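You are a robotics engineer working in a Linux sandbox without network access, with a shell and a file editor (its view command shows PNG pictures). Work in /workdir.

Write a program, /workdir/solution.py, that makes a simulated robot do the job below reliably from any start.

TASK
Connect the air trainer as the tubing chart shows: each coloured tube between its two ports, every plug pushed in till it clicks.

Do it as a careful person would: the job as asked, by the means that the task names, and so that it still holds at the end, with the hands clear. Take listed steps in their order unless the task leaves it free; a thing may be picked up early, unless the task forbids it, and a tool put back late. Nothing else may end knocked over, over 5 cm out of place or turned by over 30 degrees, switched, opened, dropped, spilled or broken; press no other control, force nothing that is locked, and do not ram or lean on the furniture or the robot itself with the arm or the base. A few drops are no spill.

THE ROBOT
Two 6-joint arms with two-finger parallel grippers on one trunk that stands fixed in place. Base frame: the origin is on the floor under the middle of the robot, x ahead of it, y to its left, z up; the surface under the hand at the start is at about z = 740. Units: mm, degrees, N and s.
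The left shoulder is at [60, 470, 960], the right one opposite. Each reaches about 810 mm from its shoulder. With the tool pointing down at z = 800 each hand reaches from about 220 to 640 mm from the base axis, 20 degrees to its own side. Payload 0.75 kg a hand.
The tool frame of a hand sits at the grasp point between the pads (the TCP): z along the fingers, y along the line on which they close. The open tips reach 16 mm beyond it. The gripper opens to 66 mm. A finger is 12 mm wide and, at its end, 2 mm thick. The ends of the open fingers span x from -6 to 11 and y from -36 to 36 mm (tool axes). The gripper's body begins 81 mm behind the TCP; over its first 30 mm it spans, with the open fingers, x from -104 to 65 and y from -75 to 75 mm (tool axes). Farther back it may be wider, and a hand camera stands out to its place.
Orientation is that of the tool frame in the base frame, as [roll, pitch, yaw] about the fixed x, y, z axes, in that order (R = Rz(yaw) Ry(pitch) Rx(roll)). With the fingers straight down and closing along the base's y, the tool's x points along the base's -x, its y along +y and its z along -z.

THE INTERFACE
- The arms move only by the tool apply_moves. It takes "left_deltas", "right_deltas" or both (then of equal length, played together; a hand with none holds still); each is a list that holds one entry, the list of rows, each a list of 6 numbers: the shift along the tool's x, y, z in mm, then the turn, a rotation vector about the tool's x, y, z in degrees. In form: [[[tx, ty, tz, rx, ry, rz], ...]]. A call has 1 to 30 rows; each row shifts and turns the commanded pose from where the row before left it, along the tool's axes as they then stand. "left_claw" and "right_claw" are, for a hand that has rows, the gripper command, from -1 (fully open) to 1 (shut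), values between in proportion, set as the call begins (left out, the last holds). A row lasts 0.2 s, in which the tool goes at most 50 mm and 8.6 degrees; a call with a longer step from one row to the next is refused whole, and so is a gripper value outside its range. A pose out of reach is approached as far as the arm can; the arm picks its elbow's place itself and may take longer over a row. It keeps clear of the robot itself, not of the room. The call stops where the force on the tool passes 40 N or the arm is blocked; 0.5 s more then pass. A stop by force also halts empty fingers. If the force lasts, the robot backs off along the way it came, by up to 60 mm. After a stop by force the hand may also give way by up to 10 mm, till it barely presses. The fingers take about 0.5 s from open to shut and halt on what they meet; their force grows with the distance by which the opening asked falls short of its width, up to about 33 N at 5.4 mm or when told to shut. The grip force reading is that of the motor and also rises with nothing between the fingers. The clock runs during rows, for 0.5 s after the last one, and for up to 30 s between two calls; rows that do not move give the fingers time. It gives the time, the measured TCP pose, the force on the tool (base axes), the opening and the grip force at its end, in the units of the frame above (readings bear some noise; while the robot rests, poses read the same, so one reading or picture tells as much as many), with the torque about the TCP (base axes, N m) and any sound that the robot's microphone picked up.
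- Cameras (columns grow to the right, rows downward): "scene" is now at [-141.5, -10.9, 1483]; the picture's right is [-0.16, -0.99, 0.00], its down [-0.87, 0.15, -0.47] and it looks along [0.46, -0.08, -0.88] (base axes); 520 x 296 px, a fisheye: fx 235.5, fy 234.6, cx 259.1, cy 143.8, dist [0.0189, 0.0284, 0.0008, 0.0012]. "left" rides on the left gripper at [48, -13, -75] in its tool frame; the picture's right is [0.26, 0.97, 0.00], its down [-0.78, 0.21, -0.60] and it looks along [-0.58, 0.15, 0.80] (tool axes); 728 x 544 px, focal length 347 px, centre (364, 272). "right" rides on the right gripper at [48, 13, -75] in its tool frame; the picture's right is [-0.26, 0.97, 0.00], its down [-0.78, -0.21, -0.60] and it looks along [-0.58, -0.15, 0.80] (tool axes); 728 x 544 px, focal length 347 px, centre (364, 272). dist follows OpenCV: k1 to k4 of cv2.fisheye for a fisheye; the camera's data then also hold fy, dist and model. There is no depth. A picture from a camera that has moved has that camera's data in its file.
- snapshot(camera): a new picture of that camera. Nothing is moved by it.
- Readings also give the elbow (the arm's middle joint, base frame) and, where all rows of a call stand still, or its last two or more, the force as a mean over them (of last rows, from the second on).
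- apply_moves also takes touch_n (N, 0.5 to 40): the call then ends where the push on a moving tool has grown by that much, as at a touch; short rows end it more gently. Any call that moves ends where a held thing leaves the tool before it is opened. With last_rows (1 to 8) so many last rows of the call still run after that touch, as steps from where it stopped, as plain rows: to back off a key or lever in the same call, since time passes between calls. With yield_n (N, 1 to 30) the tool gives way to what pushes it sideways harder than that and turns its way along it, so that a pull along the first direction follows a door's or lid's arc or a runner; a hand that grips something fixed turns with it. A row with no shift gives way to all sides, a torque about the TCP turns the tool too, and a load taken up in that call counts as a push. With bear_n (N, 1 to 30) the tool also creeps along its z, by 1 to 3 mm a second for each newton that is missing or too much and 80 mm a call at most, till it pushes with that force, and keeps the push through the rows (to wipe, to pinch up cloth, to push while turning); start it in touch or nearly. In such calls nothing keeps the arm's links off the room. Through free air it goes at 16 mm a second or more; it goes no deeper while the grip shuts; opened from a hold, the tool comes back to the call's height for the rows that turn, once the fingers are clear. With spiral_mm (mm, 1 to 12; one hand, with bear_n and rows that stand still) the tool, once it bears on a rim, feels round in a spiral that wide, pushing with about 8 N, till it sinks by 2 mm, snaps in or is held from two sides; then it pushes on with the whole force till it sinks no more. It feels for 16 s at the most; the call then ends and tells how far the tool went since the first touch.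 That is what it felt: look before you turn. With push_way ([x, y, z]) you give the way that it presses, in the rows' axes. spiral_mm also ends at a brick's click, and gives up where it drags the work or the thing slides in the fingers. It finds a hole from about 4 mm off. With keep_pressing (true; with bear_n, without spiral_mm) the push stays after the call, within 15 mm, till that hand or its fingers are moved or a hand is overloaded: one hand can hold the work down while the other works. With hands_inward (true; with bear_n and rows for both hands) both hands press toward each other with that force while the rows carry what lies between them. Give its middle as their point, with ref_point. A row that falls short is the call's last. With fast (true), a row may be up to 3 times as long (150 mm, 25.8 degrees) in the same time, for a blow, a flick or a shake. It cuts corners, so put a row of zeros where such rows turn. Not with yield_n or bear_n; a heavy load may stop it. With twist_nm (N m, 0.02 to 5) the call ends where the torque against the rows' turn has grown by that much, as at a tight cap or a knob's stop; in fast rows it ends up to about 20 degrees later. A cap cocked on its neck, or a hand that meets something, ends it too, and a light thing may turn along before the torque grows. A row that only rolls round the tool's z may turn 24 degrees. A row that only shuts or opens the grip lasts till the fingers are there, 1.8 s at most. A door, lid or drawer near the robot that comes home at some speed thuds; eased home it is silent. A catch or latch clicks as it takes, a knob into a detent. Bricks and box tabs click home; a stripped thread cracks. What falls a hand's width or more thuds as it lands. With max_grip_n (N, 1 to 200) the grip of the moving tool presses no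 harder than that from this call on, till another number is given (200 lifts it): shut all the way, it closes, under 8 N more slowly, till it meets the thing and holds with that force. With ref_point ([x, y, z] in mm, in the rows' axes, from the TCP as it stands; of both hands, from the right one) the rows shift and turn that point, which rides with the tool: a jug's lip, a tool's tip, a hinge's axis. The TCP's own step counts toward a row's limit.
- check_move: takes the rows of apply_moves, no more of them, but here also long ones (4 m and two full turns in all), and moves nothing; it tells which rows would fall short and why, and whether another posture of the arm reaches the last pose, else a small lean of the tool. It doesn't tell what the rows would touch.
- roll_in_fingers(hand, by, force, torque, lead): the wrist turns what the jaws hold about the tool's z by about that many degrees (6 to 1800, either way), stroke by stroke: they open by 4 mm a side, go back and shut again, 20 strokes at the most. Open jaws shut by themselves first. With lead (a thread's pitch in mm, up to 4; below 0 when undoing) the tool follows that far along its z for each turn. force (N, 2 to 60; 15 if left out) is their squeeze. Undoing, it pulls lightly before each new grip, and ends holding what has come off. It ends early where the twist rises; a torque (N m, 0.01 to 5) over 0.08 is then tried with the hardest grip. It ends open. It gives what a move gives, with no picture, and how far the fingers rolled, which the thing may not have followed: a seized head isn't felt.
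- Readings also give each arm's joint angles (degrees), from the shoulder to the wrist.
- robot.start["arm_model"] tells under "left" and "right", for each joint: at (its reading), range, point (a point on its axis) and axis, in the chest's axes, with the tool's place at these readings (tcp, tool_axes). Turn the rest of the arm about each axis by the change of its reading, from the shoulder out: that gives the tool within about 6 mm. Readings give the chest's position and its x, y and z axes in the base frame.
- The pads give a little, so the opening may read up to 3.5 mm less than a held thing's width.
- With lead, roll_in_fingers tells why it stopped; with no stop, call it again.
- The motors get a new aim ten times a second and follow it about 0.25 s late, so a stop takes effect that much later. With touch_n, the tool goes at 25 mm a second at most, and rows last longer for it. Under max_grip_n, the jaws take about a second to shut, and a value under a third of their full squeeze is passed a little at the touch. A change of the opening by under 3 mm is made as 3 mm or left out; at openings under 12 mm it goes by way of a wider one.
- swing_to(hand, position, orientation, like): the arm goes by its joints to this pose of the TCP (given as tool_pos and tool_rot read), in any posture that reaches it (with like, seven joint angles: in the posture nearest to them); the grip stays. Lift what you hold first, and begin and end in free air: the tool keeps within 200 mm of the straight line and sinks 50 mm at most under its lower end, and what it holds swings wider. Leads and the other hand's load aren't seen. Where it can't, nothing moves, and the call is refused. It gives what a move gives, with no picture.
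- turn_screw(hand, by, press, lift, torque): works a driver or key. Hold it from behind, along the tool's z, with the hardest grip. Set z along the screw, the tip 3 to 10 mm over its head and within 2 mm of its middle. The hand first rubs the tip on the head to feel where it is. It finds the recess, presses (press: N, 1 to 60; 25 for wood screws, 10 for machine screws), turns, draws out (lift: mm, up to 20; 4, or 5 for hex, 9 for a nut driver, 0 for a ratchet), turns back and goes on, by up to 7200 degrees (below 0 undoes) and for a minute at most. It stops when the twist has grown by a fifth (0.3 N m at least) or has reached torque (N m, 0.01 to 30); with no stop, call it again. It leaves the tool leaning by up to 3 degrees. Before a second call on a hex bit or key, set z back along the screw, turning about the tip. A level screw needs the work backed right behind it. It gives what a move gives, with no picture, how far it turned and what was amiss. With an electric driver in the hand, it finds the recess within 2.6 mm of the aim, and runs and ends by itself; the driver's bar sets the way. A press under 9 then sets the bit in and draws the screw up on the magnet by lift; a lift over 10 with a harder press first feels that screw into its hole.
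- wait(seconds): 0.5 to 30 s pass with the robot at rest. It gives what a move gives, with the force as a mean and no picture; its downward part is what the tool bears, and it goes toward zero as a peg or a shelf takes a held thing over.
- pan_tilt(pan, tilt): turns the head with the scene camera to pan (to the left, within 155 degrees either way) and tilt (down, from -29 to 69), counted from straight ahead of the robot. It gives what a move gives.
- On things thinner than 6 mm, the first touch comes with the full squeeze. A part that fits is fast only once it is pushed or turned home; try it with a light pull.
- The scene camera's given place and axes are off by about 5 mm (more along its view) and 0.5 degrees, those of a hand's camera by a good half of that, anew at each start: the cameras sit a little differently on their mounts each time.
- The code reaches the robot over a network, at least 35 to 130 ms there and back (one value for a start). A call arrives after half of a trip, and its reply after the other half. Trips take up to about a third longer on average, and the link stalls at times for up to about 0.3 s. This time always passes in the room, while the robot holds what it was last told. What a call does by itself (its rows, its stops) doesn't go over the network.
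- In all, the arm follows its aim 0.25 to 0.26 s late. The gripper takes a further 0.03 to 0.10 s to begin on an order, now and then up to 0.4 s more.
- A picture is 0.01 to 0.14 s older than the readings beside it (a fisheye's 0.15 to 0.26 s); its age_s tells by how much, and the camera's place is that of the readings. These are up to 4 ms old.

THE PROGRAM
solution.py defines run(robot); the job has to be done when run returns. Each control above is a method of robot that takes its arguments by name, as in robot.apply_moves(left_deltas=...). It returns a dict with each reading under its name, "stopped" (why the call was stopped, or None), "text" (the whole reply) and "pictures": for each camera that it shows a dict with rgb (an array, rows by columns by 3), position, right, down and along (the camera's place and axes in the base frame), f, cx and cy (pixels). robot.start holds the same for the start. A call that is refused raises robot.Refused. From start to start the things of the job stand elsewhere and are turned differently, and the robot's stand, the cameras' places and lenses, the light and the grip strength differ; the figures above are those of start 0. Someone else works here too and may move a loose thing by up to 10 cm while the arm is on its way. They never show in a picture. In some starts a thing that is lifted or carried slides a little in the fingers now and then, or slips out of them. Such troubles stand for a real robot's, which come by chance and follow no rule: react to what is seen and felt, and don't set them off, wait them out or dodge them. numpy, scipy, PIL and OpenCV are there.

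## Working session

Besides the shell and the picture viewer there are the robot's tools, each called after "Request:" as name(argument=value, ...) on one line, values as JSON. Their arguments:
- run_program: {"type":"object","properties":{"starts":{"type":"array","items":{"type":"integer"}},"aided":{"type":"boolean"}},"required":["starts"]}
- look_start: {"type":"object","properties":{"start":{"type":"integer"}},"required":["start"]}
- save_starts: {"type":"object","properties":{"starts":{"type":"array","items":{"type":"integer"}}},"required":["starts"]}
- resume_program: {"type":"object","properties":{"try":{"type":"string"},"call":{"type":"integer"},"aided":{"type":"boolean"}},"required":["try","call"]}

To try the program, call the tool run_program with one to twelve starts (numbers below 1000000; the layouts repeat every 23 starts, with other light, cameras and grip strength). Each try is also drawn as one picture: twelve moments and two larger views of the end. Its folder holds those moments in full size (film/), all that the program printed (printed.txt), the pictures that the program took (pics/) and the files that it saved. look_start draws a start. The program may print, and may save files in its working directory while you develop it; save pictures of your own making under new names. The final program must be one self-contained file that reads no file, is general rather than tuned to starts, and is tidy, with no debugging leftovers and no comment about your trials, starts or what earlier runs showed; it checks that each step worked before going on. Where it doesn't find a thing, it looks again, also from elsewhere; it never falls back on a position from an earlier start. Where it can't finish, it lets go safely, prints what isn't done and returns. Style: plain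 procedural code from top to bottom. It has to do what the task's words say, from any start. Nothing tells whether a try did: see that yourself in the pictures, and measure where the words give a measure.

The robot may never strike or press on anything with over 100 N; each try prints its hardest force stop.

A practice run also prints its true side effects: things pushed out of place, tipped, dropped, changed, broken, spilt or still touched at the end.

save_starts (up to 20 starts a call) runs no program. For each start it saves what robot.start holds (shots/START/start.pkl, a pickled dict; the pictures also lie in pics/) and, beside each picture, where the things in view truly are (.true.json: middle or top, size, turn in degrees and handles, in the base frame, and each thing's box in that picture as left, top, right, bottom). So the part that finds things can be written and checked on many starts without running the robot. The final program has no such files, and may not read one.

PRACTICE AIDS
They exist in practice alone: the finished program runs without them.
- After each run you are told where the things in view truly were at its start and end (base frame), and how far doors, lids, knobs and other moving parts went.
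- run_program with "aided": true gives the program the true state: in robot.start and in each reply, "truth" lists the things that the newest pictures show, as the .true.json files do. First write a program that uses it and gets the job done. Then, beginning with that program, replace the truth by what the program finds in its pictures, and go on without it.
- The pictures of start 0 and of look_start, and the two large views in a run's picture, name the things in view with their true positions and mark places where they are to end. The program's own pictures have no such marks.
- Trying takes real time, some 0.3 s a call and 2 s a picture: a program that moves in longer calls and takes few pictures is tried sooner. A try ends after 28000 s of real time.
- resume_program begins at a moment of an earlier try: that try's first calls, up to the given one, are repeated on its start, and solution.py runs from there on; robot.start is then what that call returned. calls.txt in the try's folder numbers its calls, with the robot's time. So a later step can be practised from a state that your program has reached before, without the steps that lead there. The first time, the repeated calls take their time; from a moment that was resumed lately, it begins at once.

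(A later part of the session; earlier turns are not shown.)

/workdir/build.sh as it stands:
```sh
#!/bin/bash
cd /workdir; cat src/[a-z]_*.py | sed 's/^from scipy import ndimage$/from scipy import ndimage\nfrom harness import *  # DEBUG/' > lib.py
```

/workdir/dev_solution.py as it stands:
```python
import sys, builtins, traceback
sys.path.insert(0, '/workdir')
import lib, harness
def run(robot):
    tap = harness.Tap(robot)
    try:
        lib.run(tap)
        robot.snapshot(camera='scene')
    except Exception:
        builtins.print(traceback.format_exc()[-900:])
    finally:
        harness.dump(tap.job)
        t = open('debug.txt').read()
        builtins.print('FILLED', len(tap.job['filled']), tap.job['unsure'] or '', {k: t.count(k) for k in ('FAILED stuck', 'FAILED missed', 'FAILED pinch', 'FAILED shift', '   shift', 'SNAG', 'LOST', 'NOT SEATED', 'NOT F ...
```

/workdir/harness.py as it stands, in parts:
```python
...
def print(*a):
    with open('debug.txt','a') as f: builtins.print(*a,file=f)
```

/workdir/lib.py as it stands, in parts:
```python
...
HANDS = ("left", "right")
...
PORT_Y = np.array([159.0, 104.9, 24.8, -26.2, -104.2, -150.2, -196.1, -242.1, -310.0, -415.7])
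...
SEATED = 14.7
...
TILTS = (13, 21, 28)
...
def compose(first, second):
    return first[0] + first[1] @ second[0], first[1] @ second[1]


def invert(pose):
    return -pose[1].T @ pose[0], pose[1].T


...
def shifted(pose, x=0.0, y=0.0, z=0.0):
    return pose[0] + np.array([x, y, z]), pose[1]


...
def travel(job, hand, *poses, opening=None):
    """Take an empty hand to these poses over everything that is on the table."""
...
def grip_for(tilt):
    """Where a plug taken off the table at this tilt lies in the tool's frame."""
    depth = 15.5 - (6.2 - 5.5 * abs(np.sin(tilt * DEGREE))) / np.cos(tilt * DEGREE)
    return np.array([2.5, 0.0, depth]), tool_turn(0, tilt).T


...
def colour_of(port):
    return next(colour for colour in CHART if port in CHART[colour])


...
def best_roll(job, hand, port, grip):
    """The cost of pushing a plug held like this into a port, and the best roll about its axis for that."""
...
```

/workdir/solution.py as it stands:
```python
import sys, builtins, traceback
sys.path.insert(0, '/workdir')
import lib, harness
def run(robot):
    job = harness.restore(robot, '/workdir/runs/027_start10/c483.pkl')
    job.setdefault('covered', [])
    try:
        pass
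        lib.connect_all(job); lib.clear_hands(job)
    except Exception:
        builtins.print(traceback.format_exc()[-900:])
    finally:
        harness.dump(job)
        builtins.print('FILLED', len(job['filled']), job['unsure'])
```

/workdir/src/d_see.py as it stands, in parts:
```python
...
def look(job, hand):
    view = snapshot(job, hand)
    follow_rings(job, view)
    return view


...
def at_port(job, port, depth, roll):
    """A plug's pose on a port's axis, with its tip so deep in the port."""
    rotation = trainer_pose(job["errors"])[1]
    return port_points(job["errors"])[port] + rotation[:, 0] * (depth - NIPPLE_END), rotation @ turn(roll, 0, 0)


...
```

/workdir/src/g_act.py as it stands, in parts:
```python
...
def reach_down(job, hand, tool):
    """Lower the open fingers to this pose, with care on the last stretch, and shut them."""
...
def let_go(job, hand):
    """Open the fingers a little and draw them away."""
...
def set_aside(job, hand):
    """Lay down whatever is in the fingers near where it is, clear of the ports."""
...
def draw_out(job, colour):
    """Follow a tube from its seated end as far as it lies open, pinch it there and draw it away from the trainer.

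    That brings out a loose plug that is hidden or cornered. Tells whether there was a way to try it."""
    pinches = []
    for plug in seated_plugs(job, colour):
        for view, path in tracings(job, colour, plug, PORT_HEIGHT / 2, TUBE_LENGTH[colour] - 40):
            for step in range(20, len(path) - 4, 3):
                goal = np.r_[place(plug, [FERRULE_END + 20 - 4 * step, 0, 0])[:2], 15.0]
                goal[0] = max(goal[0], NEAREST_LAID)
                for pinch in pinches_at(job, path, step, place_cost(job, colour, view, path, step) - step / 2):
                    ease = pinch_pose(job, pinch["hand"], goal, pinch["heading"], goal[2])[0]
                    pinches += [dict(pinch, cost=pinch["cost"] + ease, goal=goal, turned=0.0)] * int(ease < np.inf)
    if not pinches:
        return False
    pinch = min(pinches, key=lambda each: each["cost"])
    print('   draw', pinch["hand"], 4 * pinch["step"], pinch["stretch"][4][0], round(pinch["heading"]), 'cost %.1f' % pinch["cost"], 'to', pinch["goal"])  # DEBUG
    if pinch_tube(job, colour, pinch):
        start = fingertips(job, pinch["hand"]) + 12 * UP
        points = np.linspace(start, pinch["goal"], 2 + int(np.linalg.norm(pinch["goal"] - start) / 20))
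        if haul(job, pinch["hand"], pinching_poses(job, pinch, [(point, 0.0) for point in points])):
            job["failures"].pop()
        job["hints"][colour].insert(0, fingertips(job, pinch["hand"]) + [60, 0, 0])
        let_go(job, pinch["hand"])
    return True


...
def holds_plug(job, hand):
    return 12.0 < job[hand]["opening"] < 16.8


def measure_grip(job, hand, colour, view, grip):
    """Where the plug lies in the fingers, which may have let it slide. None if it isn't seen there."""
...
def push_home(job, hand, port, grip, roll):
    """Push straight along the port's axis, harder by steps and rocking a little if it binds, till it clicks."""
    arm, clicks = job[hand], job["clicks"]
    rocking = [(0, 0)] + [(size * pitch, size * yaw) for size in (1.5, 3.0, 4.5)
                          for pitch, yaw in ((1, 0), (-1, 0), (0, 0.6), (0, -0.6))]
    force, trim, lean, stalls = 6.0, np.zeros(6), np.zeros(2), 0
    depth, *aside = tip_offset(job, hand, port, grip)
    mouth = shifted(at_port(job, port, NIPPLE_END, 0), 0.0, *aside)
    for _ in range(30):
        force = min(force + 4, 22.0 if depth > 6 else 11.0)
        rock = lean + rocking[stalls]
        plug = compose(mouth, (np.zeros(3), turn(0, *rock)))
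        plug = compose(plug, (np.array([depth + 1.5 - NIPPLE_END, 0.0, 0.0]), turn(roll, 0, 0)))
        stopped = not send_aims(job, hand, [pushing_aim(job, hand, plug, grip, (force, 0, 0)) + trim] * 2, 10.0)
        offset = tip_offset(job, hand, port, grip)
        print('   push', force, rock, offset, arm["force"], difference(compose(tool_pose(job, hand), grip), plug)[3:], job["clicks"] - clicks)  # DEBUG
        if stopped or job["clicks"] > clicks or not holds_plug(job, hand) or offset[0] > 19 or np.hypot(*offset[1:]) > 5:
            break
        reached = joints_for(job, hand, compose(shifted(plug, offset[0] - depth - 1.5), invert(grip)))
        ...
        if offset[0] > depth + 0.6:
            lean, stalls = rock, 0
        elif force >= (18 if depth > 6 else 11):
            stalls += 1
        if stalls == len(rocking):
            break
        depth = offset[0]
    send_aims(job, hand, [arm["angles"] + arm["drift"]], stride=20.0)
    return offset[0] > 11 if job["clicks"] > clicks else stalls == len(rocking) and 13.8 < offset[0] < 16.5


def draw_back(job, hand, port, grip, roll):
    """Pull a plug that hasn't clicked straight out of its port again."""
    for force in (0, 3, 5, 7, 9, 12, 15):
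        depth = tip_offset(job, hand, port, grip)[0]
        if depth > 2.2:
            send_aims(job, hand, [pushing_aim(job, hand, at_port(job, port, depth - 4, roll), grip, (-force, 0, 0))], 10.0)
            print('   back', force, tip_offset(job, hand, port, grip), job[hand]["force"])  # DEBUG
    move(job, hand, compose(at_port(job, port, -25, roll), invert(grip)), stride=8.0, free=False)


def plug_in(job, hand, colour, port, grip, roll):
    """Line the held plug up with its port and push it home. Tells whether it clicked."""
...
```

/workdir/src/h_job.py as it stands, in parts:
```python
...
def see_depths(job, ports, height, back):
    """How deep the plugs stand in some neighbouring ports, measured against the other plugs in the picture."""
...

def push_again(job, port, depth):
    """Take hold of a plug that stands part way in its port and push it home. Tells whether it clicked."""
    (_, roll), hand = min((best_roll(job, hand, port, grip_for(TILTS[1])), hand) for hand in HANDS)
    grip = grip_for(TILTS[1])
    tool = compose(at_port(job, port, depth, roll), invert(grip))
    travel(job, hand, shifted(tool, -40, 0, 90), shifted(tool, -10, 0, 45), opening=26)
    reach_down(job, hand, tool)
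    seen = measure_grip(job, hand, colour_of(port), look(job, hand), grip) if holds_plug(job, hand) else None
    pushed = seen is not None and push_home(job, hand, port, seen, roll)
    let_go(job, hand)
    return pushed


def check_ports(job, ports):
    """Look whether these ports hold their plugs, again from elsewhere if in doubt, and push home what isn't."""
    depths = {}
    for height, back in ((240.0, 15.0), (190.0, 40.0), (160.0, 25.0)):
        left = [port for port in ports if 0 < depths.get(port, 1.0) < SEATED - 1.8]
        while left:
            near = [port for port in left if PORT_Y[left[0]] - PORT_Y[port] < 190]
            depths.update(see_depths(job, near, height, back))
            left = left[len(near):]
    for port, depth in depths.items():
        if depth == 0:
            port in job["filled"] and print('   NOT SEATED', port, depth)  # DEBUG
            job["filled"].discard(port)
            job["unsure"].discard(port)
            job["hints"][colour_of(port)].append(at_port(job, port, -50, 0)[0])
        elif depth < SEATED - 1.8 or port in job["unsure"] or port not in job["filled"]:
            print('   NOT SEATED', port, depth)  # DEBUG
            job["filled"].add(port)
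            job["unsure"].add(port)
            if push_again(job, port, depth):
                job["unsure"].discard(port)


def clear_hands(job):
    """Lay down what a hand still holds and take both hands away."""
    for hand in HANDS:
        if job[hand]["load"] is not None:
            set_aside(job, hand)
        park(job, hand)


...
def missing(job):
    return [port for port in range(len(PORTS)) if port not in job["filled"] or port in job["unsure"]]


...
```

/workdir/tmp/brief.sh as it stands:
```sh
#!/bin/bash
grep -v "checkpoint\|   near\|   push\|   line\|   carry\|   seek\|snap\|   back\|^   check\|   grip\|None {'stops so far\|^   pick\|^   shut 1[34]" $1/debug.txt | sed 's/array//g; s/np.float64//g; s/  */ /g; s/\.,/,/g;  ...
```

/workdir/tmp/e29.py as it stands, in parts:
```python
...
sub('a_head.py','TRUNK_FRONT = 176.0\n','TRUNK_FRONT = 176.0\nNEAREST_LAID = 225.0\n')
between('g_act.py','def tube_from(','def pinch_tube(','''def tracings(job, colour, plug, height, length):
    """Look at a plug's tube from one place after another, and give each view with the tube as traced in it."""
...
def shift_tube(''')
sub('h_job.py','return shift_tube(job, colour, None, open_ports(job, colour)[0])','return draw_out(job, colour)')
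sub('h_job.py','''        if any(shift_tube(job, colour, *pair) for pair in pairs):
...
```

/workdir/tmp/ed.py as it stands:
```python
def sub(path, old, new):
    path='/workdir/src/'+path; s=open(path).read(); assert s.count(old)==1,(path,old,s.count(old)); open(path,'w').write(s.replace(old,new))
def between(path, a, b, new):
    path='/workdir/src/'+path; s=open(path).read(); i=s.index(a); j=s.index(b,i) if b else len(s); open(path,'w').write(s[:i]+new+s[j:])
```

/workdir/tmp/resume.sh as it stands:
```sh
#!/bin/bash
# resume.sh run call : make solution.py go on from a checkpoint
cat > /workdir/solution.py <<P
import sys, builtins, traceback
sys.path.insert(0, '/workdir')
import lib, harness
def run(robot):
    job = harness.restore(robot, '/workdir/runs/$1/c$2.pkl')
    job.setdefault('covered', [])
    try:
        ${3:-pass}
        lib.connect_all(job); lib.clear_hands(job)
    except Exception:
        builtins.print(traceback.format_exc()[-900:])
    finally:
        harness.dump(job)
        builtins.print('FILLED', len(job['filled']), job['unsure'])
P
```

View /workdir/tmp/m.png

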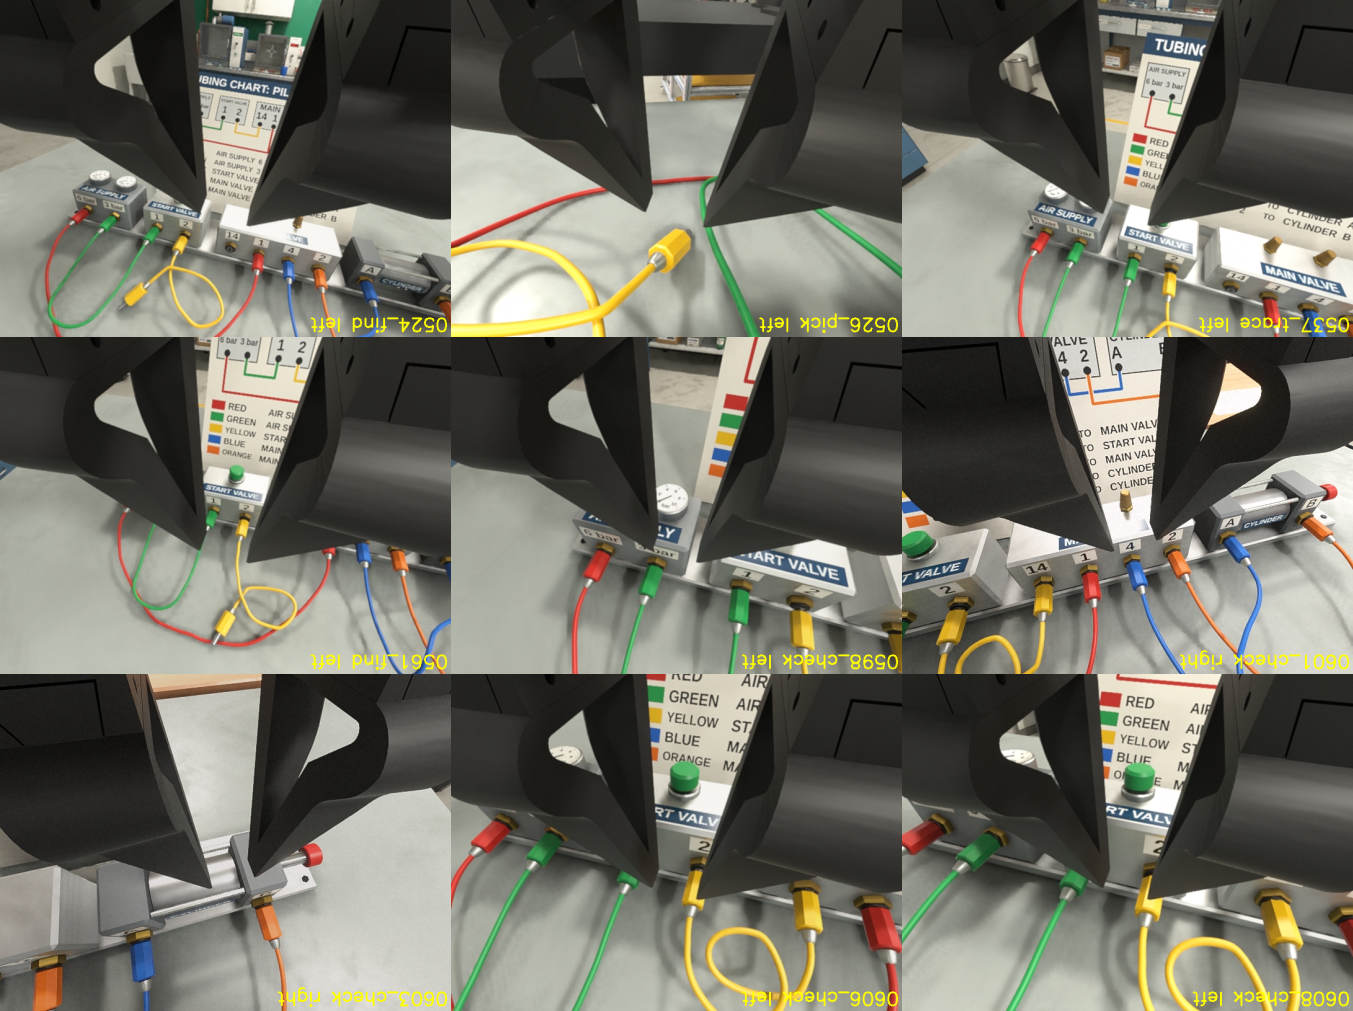

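```bash
cd /workdir; for d in runs/026* runs/027*; do echo -n "$(grep -c 'snap' $d/debug.txt) "; done; echo; cat > tmp/e30.py <<'E'
import sys; sys.path.insert(0,'/workdir/tmp')
from ed import *
sub('g_act.py','FERRULE_END + 20 - 4 * step','FERRULE_END + 40 - 4 * step')
sub('g_act.py','for step in range(20, len(path) - 4, 3):','for step in range(24, len(path) - 4, 3):')
sub('g_act.py','rock = lean + rocking[stalls]','rock = np.clip(lean + rocking[stalls], -5, 5)')
sub('g_act.py','''    return offset[0] > 11 if job["clicks"] > clicks else stalls == len(rocking) and 13.8 < offset[0] < 16.5''','''    return job["clicks"] > clicks and offset[0] > 11''')
sub('g_act.py','''    for force in (0, 3, 5, 7, 9, 12, 15):''','''    for force in (0, 3, 5, 7, 9, 12, 15, 18):''')
between('h_job.py','def push_again(','def clear_hands(','''def push_again(job, port, depth):
    """Take hold of a plug that stands part way in its port and push it home, or else put it in afresh."""
    colour, grip = colour_of(port), grip_for(TILTS[1])
    (_, roll), hand = min((best_roll(job, hand, port, grip), hand) for hand in HANDS)
    tool = compose(at_port(job, port, depth, roll), invert(grip))
    travel(job, hand, shifted(tool, -40, 0, 90), shifted(tool, -10, 0, 45), opening=26)
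    reach_down(job, hand, tool)
    grip = measure_grip(job, hand, colour, look(job, hand), grip) if holds_plug(job, hand) else None
    if grip is not None:
        if not push_home(job, hand, port, grip, roll):
            draw_back(job, hand, port, grip, roll)
            job[hand]["load"] = colour
            if not plug_in(job, hand, colour, port, grip, roll):
                set_aside(job, hand)
                return
        job["unsure"].discard(port)
    let_go(job, hand)


def check_ports(job, ports):
    """Look whether these ports hold their plugs, again from elsewhere if in doubt, and push home what isn't."""
    depths = {}
    for height, back in ((240.0, 15.0), (190.0, 40.0), (160.0, 25.0)):
        left = [port for port in ports if 0 < depths.get(port, 1.0) < SEATED - 1.8]
        while left:
            near = [port for port in left if PORT_Y[left[0]] - PORT_Y[port] < 190]
            depths.update(see_depths(job, near, height, back))
            left = left[len(near):]
    for port, depth in depths.items():
        if depth == 0:
            port in job["filled"] and print('   NOT SEATED', port, depth)  # DEBUG
            job["filled"].discard(port)
            job["unsure"].discard(port)
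            job["hints"][colour_of(port)].append(at_port(job, port, -50, 0)[0])
        elif depth < SEATED - 1.8 or port in missing(job):
            print('   NOT SEATED', port, depth)  # DEBUG
            job["filled"].add(port)
            job["unsure"].add(port)
            push_again(job, port, depth)


''')
E
python tmp/e30.py && ./build.sh && tmp/resume.sh 029_start10 595; sed -n 1,3p runs/029_start10/calls.txt; grep -c . runs/029_start10/calls.txt
```

```text
10 10 10 10 9 10 10 10 10 11 10 10 
1 2.9 s apply_moves
2 5.1 s apply_moves
3 5.2 s snapshot
842
```

Request:
resume_program(try="029_start10", call=595)

```text
start 10: the program ran to its end; ended at 832 s after 74 calls; force stops 0; side effects: none; picture: runs/030_start10/film.png
truly, at the start (base frame, mm): red link tube middle [319.0, -60.0, 743.0]; red tube plug middle [423.0, 48.0, 747.0], turned -74.0 degrees; red tube plug middle [464.0, -96.0, 747.0], turned -74.0 degrees; green link tube middle [274.0, 126.0, 743.0]; green tube plug middle [369.0, 123.0, 747.0], turned -113.0 degrees; green tube plug middle [342.0, 60.0, 747.0], turned -113.0 degrees; yellow link tube middle [351.0, -302.0, 743.0]; yellow tube plug middle [435.0, -258.0, 747.0], turned -83.0 degrees; yellow tube plug middle [443.0, -326.0, 747.0], turned -83.0 degrees; blue link tube middle [344.0, 357.0, 743.0]; orange link tube middle [280.0, -113.0, 744.0]; orange tube plug middle [390.0, -91.0, 747.0], turned -95.0 degrees; orange tube plug middle [382.0, -158.0, 747.0], turned -97.0 degrees; start valve button middle [567.0, 113.0, 830.0], slid to -0.0 (shut 0.0, open 5.0); tubing chart middle [730.0, -7.0, 873.0], turned -92.0 degrees
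truly, at the end (base frame, mm): red link tube middle [402.0, 118.0, 757.0]; green link tube middle [422.0, 178.0, 767.0]; green tube plug middle [509.0, 218.0, 780.0], turned -90.0 degrees; yellow link tube middle [457.0, 48.0, 777.0]; yellow tube plug middle [509.0, 87.0, 780.0], turned -90.0 degrees; blue link tube middle [428.0, -127.0, 782.0]; blue tube plug middle [509.0, -197.0, 780.0], turned -90.0 degrees; orange link tube middle [412.0, -216.0, 761.0]; orange tube plug middle [510.0, -303.0, 780.0], turned -90.0 degrees; start valve button middle [567.0, 113.0, 830.0], slid to -0.0 (shut 0.0, open 5.0)
truly, parts that move: start valve button slides from 0 (shut) to 5 (open) mm: -0 at the start, -0 to -0 on the way, -0 at the end
FILLED 10 set()
```

```bash
cd /workdir; cat runs/030_start10/debug.txt | sed 's/array//g; s/np.float64//g; s/  */ /g' | cut -c1-100 | head -70
```

```text
checkpoint c595 at call 595
 check [0, 1, 2, 3] {0: 14.6, 1: 14.9, 2: 14.8, 3: 10.8, 4: None}
 check [4, 5, 6, 7] {3: 11.0, 4: 14.6, 5: 14.8, 6: 15.3, 7: 15.1, 8: 15.6}
 check [8, 9] {8: 15.3, 9: 15.1, 7: 15.0}
 check [3] {2: None, 3: 11.5, 4: 15.1}
 check [3] {2: None, 3: 10.4, 4: 14.3}
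 NOT SEATED 3 10.359341757823437
 shut 14.2 miss [-0.4 -0.9 0. -0. 0.1 -0.1]
 push 10.0 [0. 0.] [11.2 -1.1 1.2] [-10.6 0.2 -3.4] [-0.3 0.2 -0. ] 0
 push 14.0 [0. 0.] [12.6 -1.3 1. ] [-15.7 2.5 -4.3] [ 0. -0.2 -0.3] 0
 push 18.0 [0. 0.] [13. -1.4 1. ] [-21.6 3.7 -1.1] [-0.1 -0.3 -0.4] 0
 push 22.0 [1.5 0. ] [13. -1.7 1. ] [-28.8 8.8 -1.9] [ 0.6 -0.6 -0.8] 0
 push 22.0 [-1.5 0. ] [13.2 -1.8 1.1] [-26.7 -0.3 7. ] [ 0.3 0.6 -0. ] 0
 push 22.0 [0. 0.9] [13.3 -1.8 1.2] [-30.3 8.8 4. ] [ 0.3 -0.9 -0.8] 0
 push 22.0 [ 0. -0.9] [13.3 -2. 1.1] [-27.5 4. 4.9] [ 0.4 -0.4 -0.1] 0
 push 22.0 [3. 0.] [13.3 -1.8 1.2] [-30.5 11.1 -2.6] [-0.3 -0.7 -0.4] 0
 push 22.0 [-3. 0.] [14. -1.6 1.4] [-25.5 -1.5 6. ] [0. 1. 0.4] 0
 push 22.0 [-3. 0.] [14. -1.7 1.6] [-26.9 0. 5. ] [-0.1 0.4 0.3] 0
 push 22.0 [-1.5 0. ] [14.1 -1.8 1.6] [-26.6 4.1 5. ] [ 0.3 -0.8 -0.4] 0
 push 22.0 [-4.5 0. ] [14.3 -1.6 2.1] [-26.2 -1.3 5.2] [-0.4 0.5 0.1] 0
 push 22.0 [-3. 0.9] [14.3 -1.4 2.3] [-27.1 5.6 -1.9] [-0.3 -0.5 -0.8] 0
 push 22.0 [-3. -0.9] [14.3 -1.7 2.3] [-25.1 3.8 -1.3] [ 0. -0.4 0.2] 0
 push 22.0 [0. 0.] [14.6 -1.7 2.3] [-26.8 6.9 -4.2] [-0. -0.5 -0.8] 0
 push 22.0 [-5. 0.] [14.8 -1.5 2.5] [-24.5 -2. 6.6] [-0.1 0.7 0.5] 0
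 push 22.0 [-3. 1.8] [14.6 -1.5 2.5] [-25. 6.2 -4.1] [-0.1 -0.5 -0.7] 0
 push 22.0 [-3. -1.8] [14.9 -2.1 2.2] [-24.1 -1.2 4.6] [ 0.3 -0.2 1. ] 0
 push 22.0 [1.5 0. ] [15.2 -1.7 1.5] [-27.2 6.6 -3.3] [-0.4 -0.7 -0.9] 0
 push 22.0 [-5. 0.] [15.2 -1.3 2.2] [-24.7 -3.8 4.3] [-0.1 0.9 0.7] 0
 push 22.0 [-3. 2.7] [15.2 -1. 2.4] [-24.9 5.2 -3. ] [-0.2 -0.5 -1.2] 0
 push 22.0 [-3. -2.7] [15.7 -2.1 2. ] [-24.1 -1.8 3.8] [ 0.3 -0.1 1. ] 0
 back 0 [15.2 -1. 3.3] [ 2.4 2.2 -4.3]
 back 3 [15.1 -1. 3.3] [ 6. -2.3 -0.5]
 back 5 [15.1 -0.8 3.4] [ 8.6 -1.4 -2.6]
 back 7 [14.9 -0.7 3.5] [10.7 -2.6 0.5]
 back 9 [14.6 -0.7 3.5] [10.2 0.6 -1. ]
 back 12 [14.2 -0.5 3.5] [14.4 -0.4 0.4]
 back 15 [14. -0.4 3.8] [17.5 -1.6 2.8]
 back 18 [ 5.5 -1.5 1. ] [10.4 2.5 8.7]
 [call 646] pop
 line -38 False grip change [-1.7 0.2 -0.1 -1.1 -3.8 3.2] tip [-40.1 1. -3.5]
 line -24 False grip change [ 0.5 0.1 -0.5 -1. -0.8 0.2] tip [-21.7 1.6 -3.6]
 near -2.5 [-1.9 -1.8 0.7] [-5.4 4.8 0.4]
 near 2.5 [-0.8 -2.2 -0.1] [-8.8 6.7 2.6]
 seek 2.0 [ 3.6 0.5 -0. ] [-2.8 -2.6 0.5]
 push 10.0 [0. 0.] [ 5.4 0.1 -0.1] [-13.2 3. -3.8] [ 0. -0.2 -0.5] 0
 push 11.0 [0. 0.] [ 5.7 0.1 -0.2] [-13.9 2.9 -4.5] [ 0. -0.2 -0.5] 0
 push 11.0 [1.5 0. ] [7.7 0.2 0.1] [-13.4 3.7 -4.9] [-0. -0.3 -0.2] 0
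 push 15.0 [1.5 0. ] [ 8.8 -0. -0.1] [-19.7 5. -5.2] [-0.1 0. -0.3] 0
 push 19.0 [1.5 0. ] [ 9.3 -0.1 -0.2] [-21.6 0.7 -5.3] [-0.1 0. -0.3] 0
 push 22.0 [3. 0.] [12.1 -0.3 -0. ] [-24.7 4.2 -6.2] [-0. -0.9 -0.3] 0
 push 22.0 [3. 0.] [13. -0.6 -0.3] [-31.2 8.9 -4. ] [-0.1 -0.3 -0.3] 0
 [call 664] snap
 push 22.0 [3. 0.] [14.5 -0.6 -0.1] [-30.2 8.3 -4.8] [-0.1 -0.2 -0.4] 1
```

```bash
cd /workdir; sed -i "s/'back 0')/'back 0', 'COVERED', '   draw')/" dev_solution.py; cp dev_solution.py solution.py; cp lib.py tmp/lib_031.py
```

```text
(no output)
```

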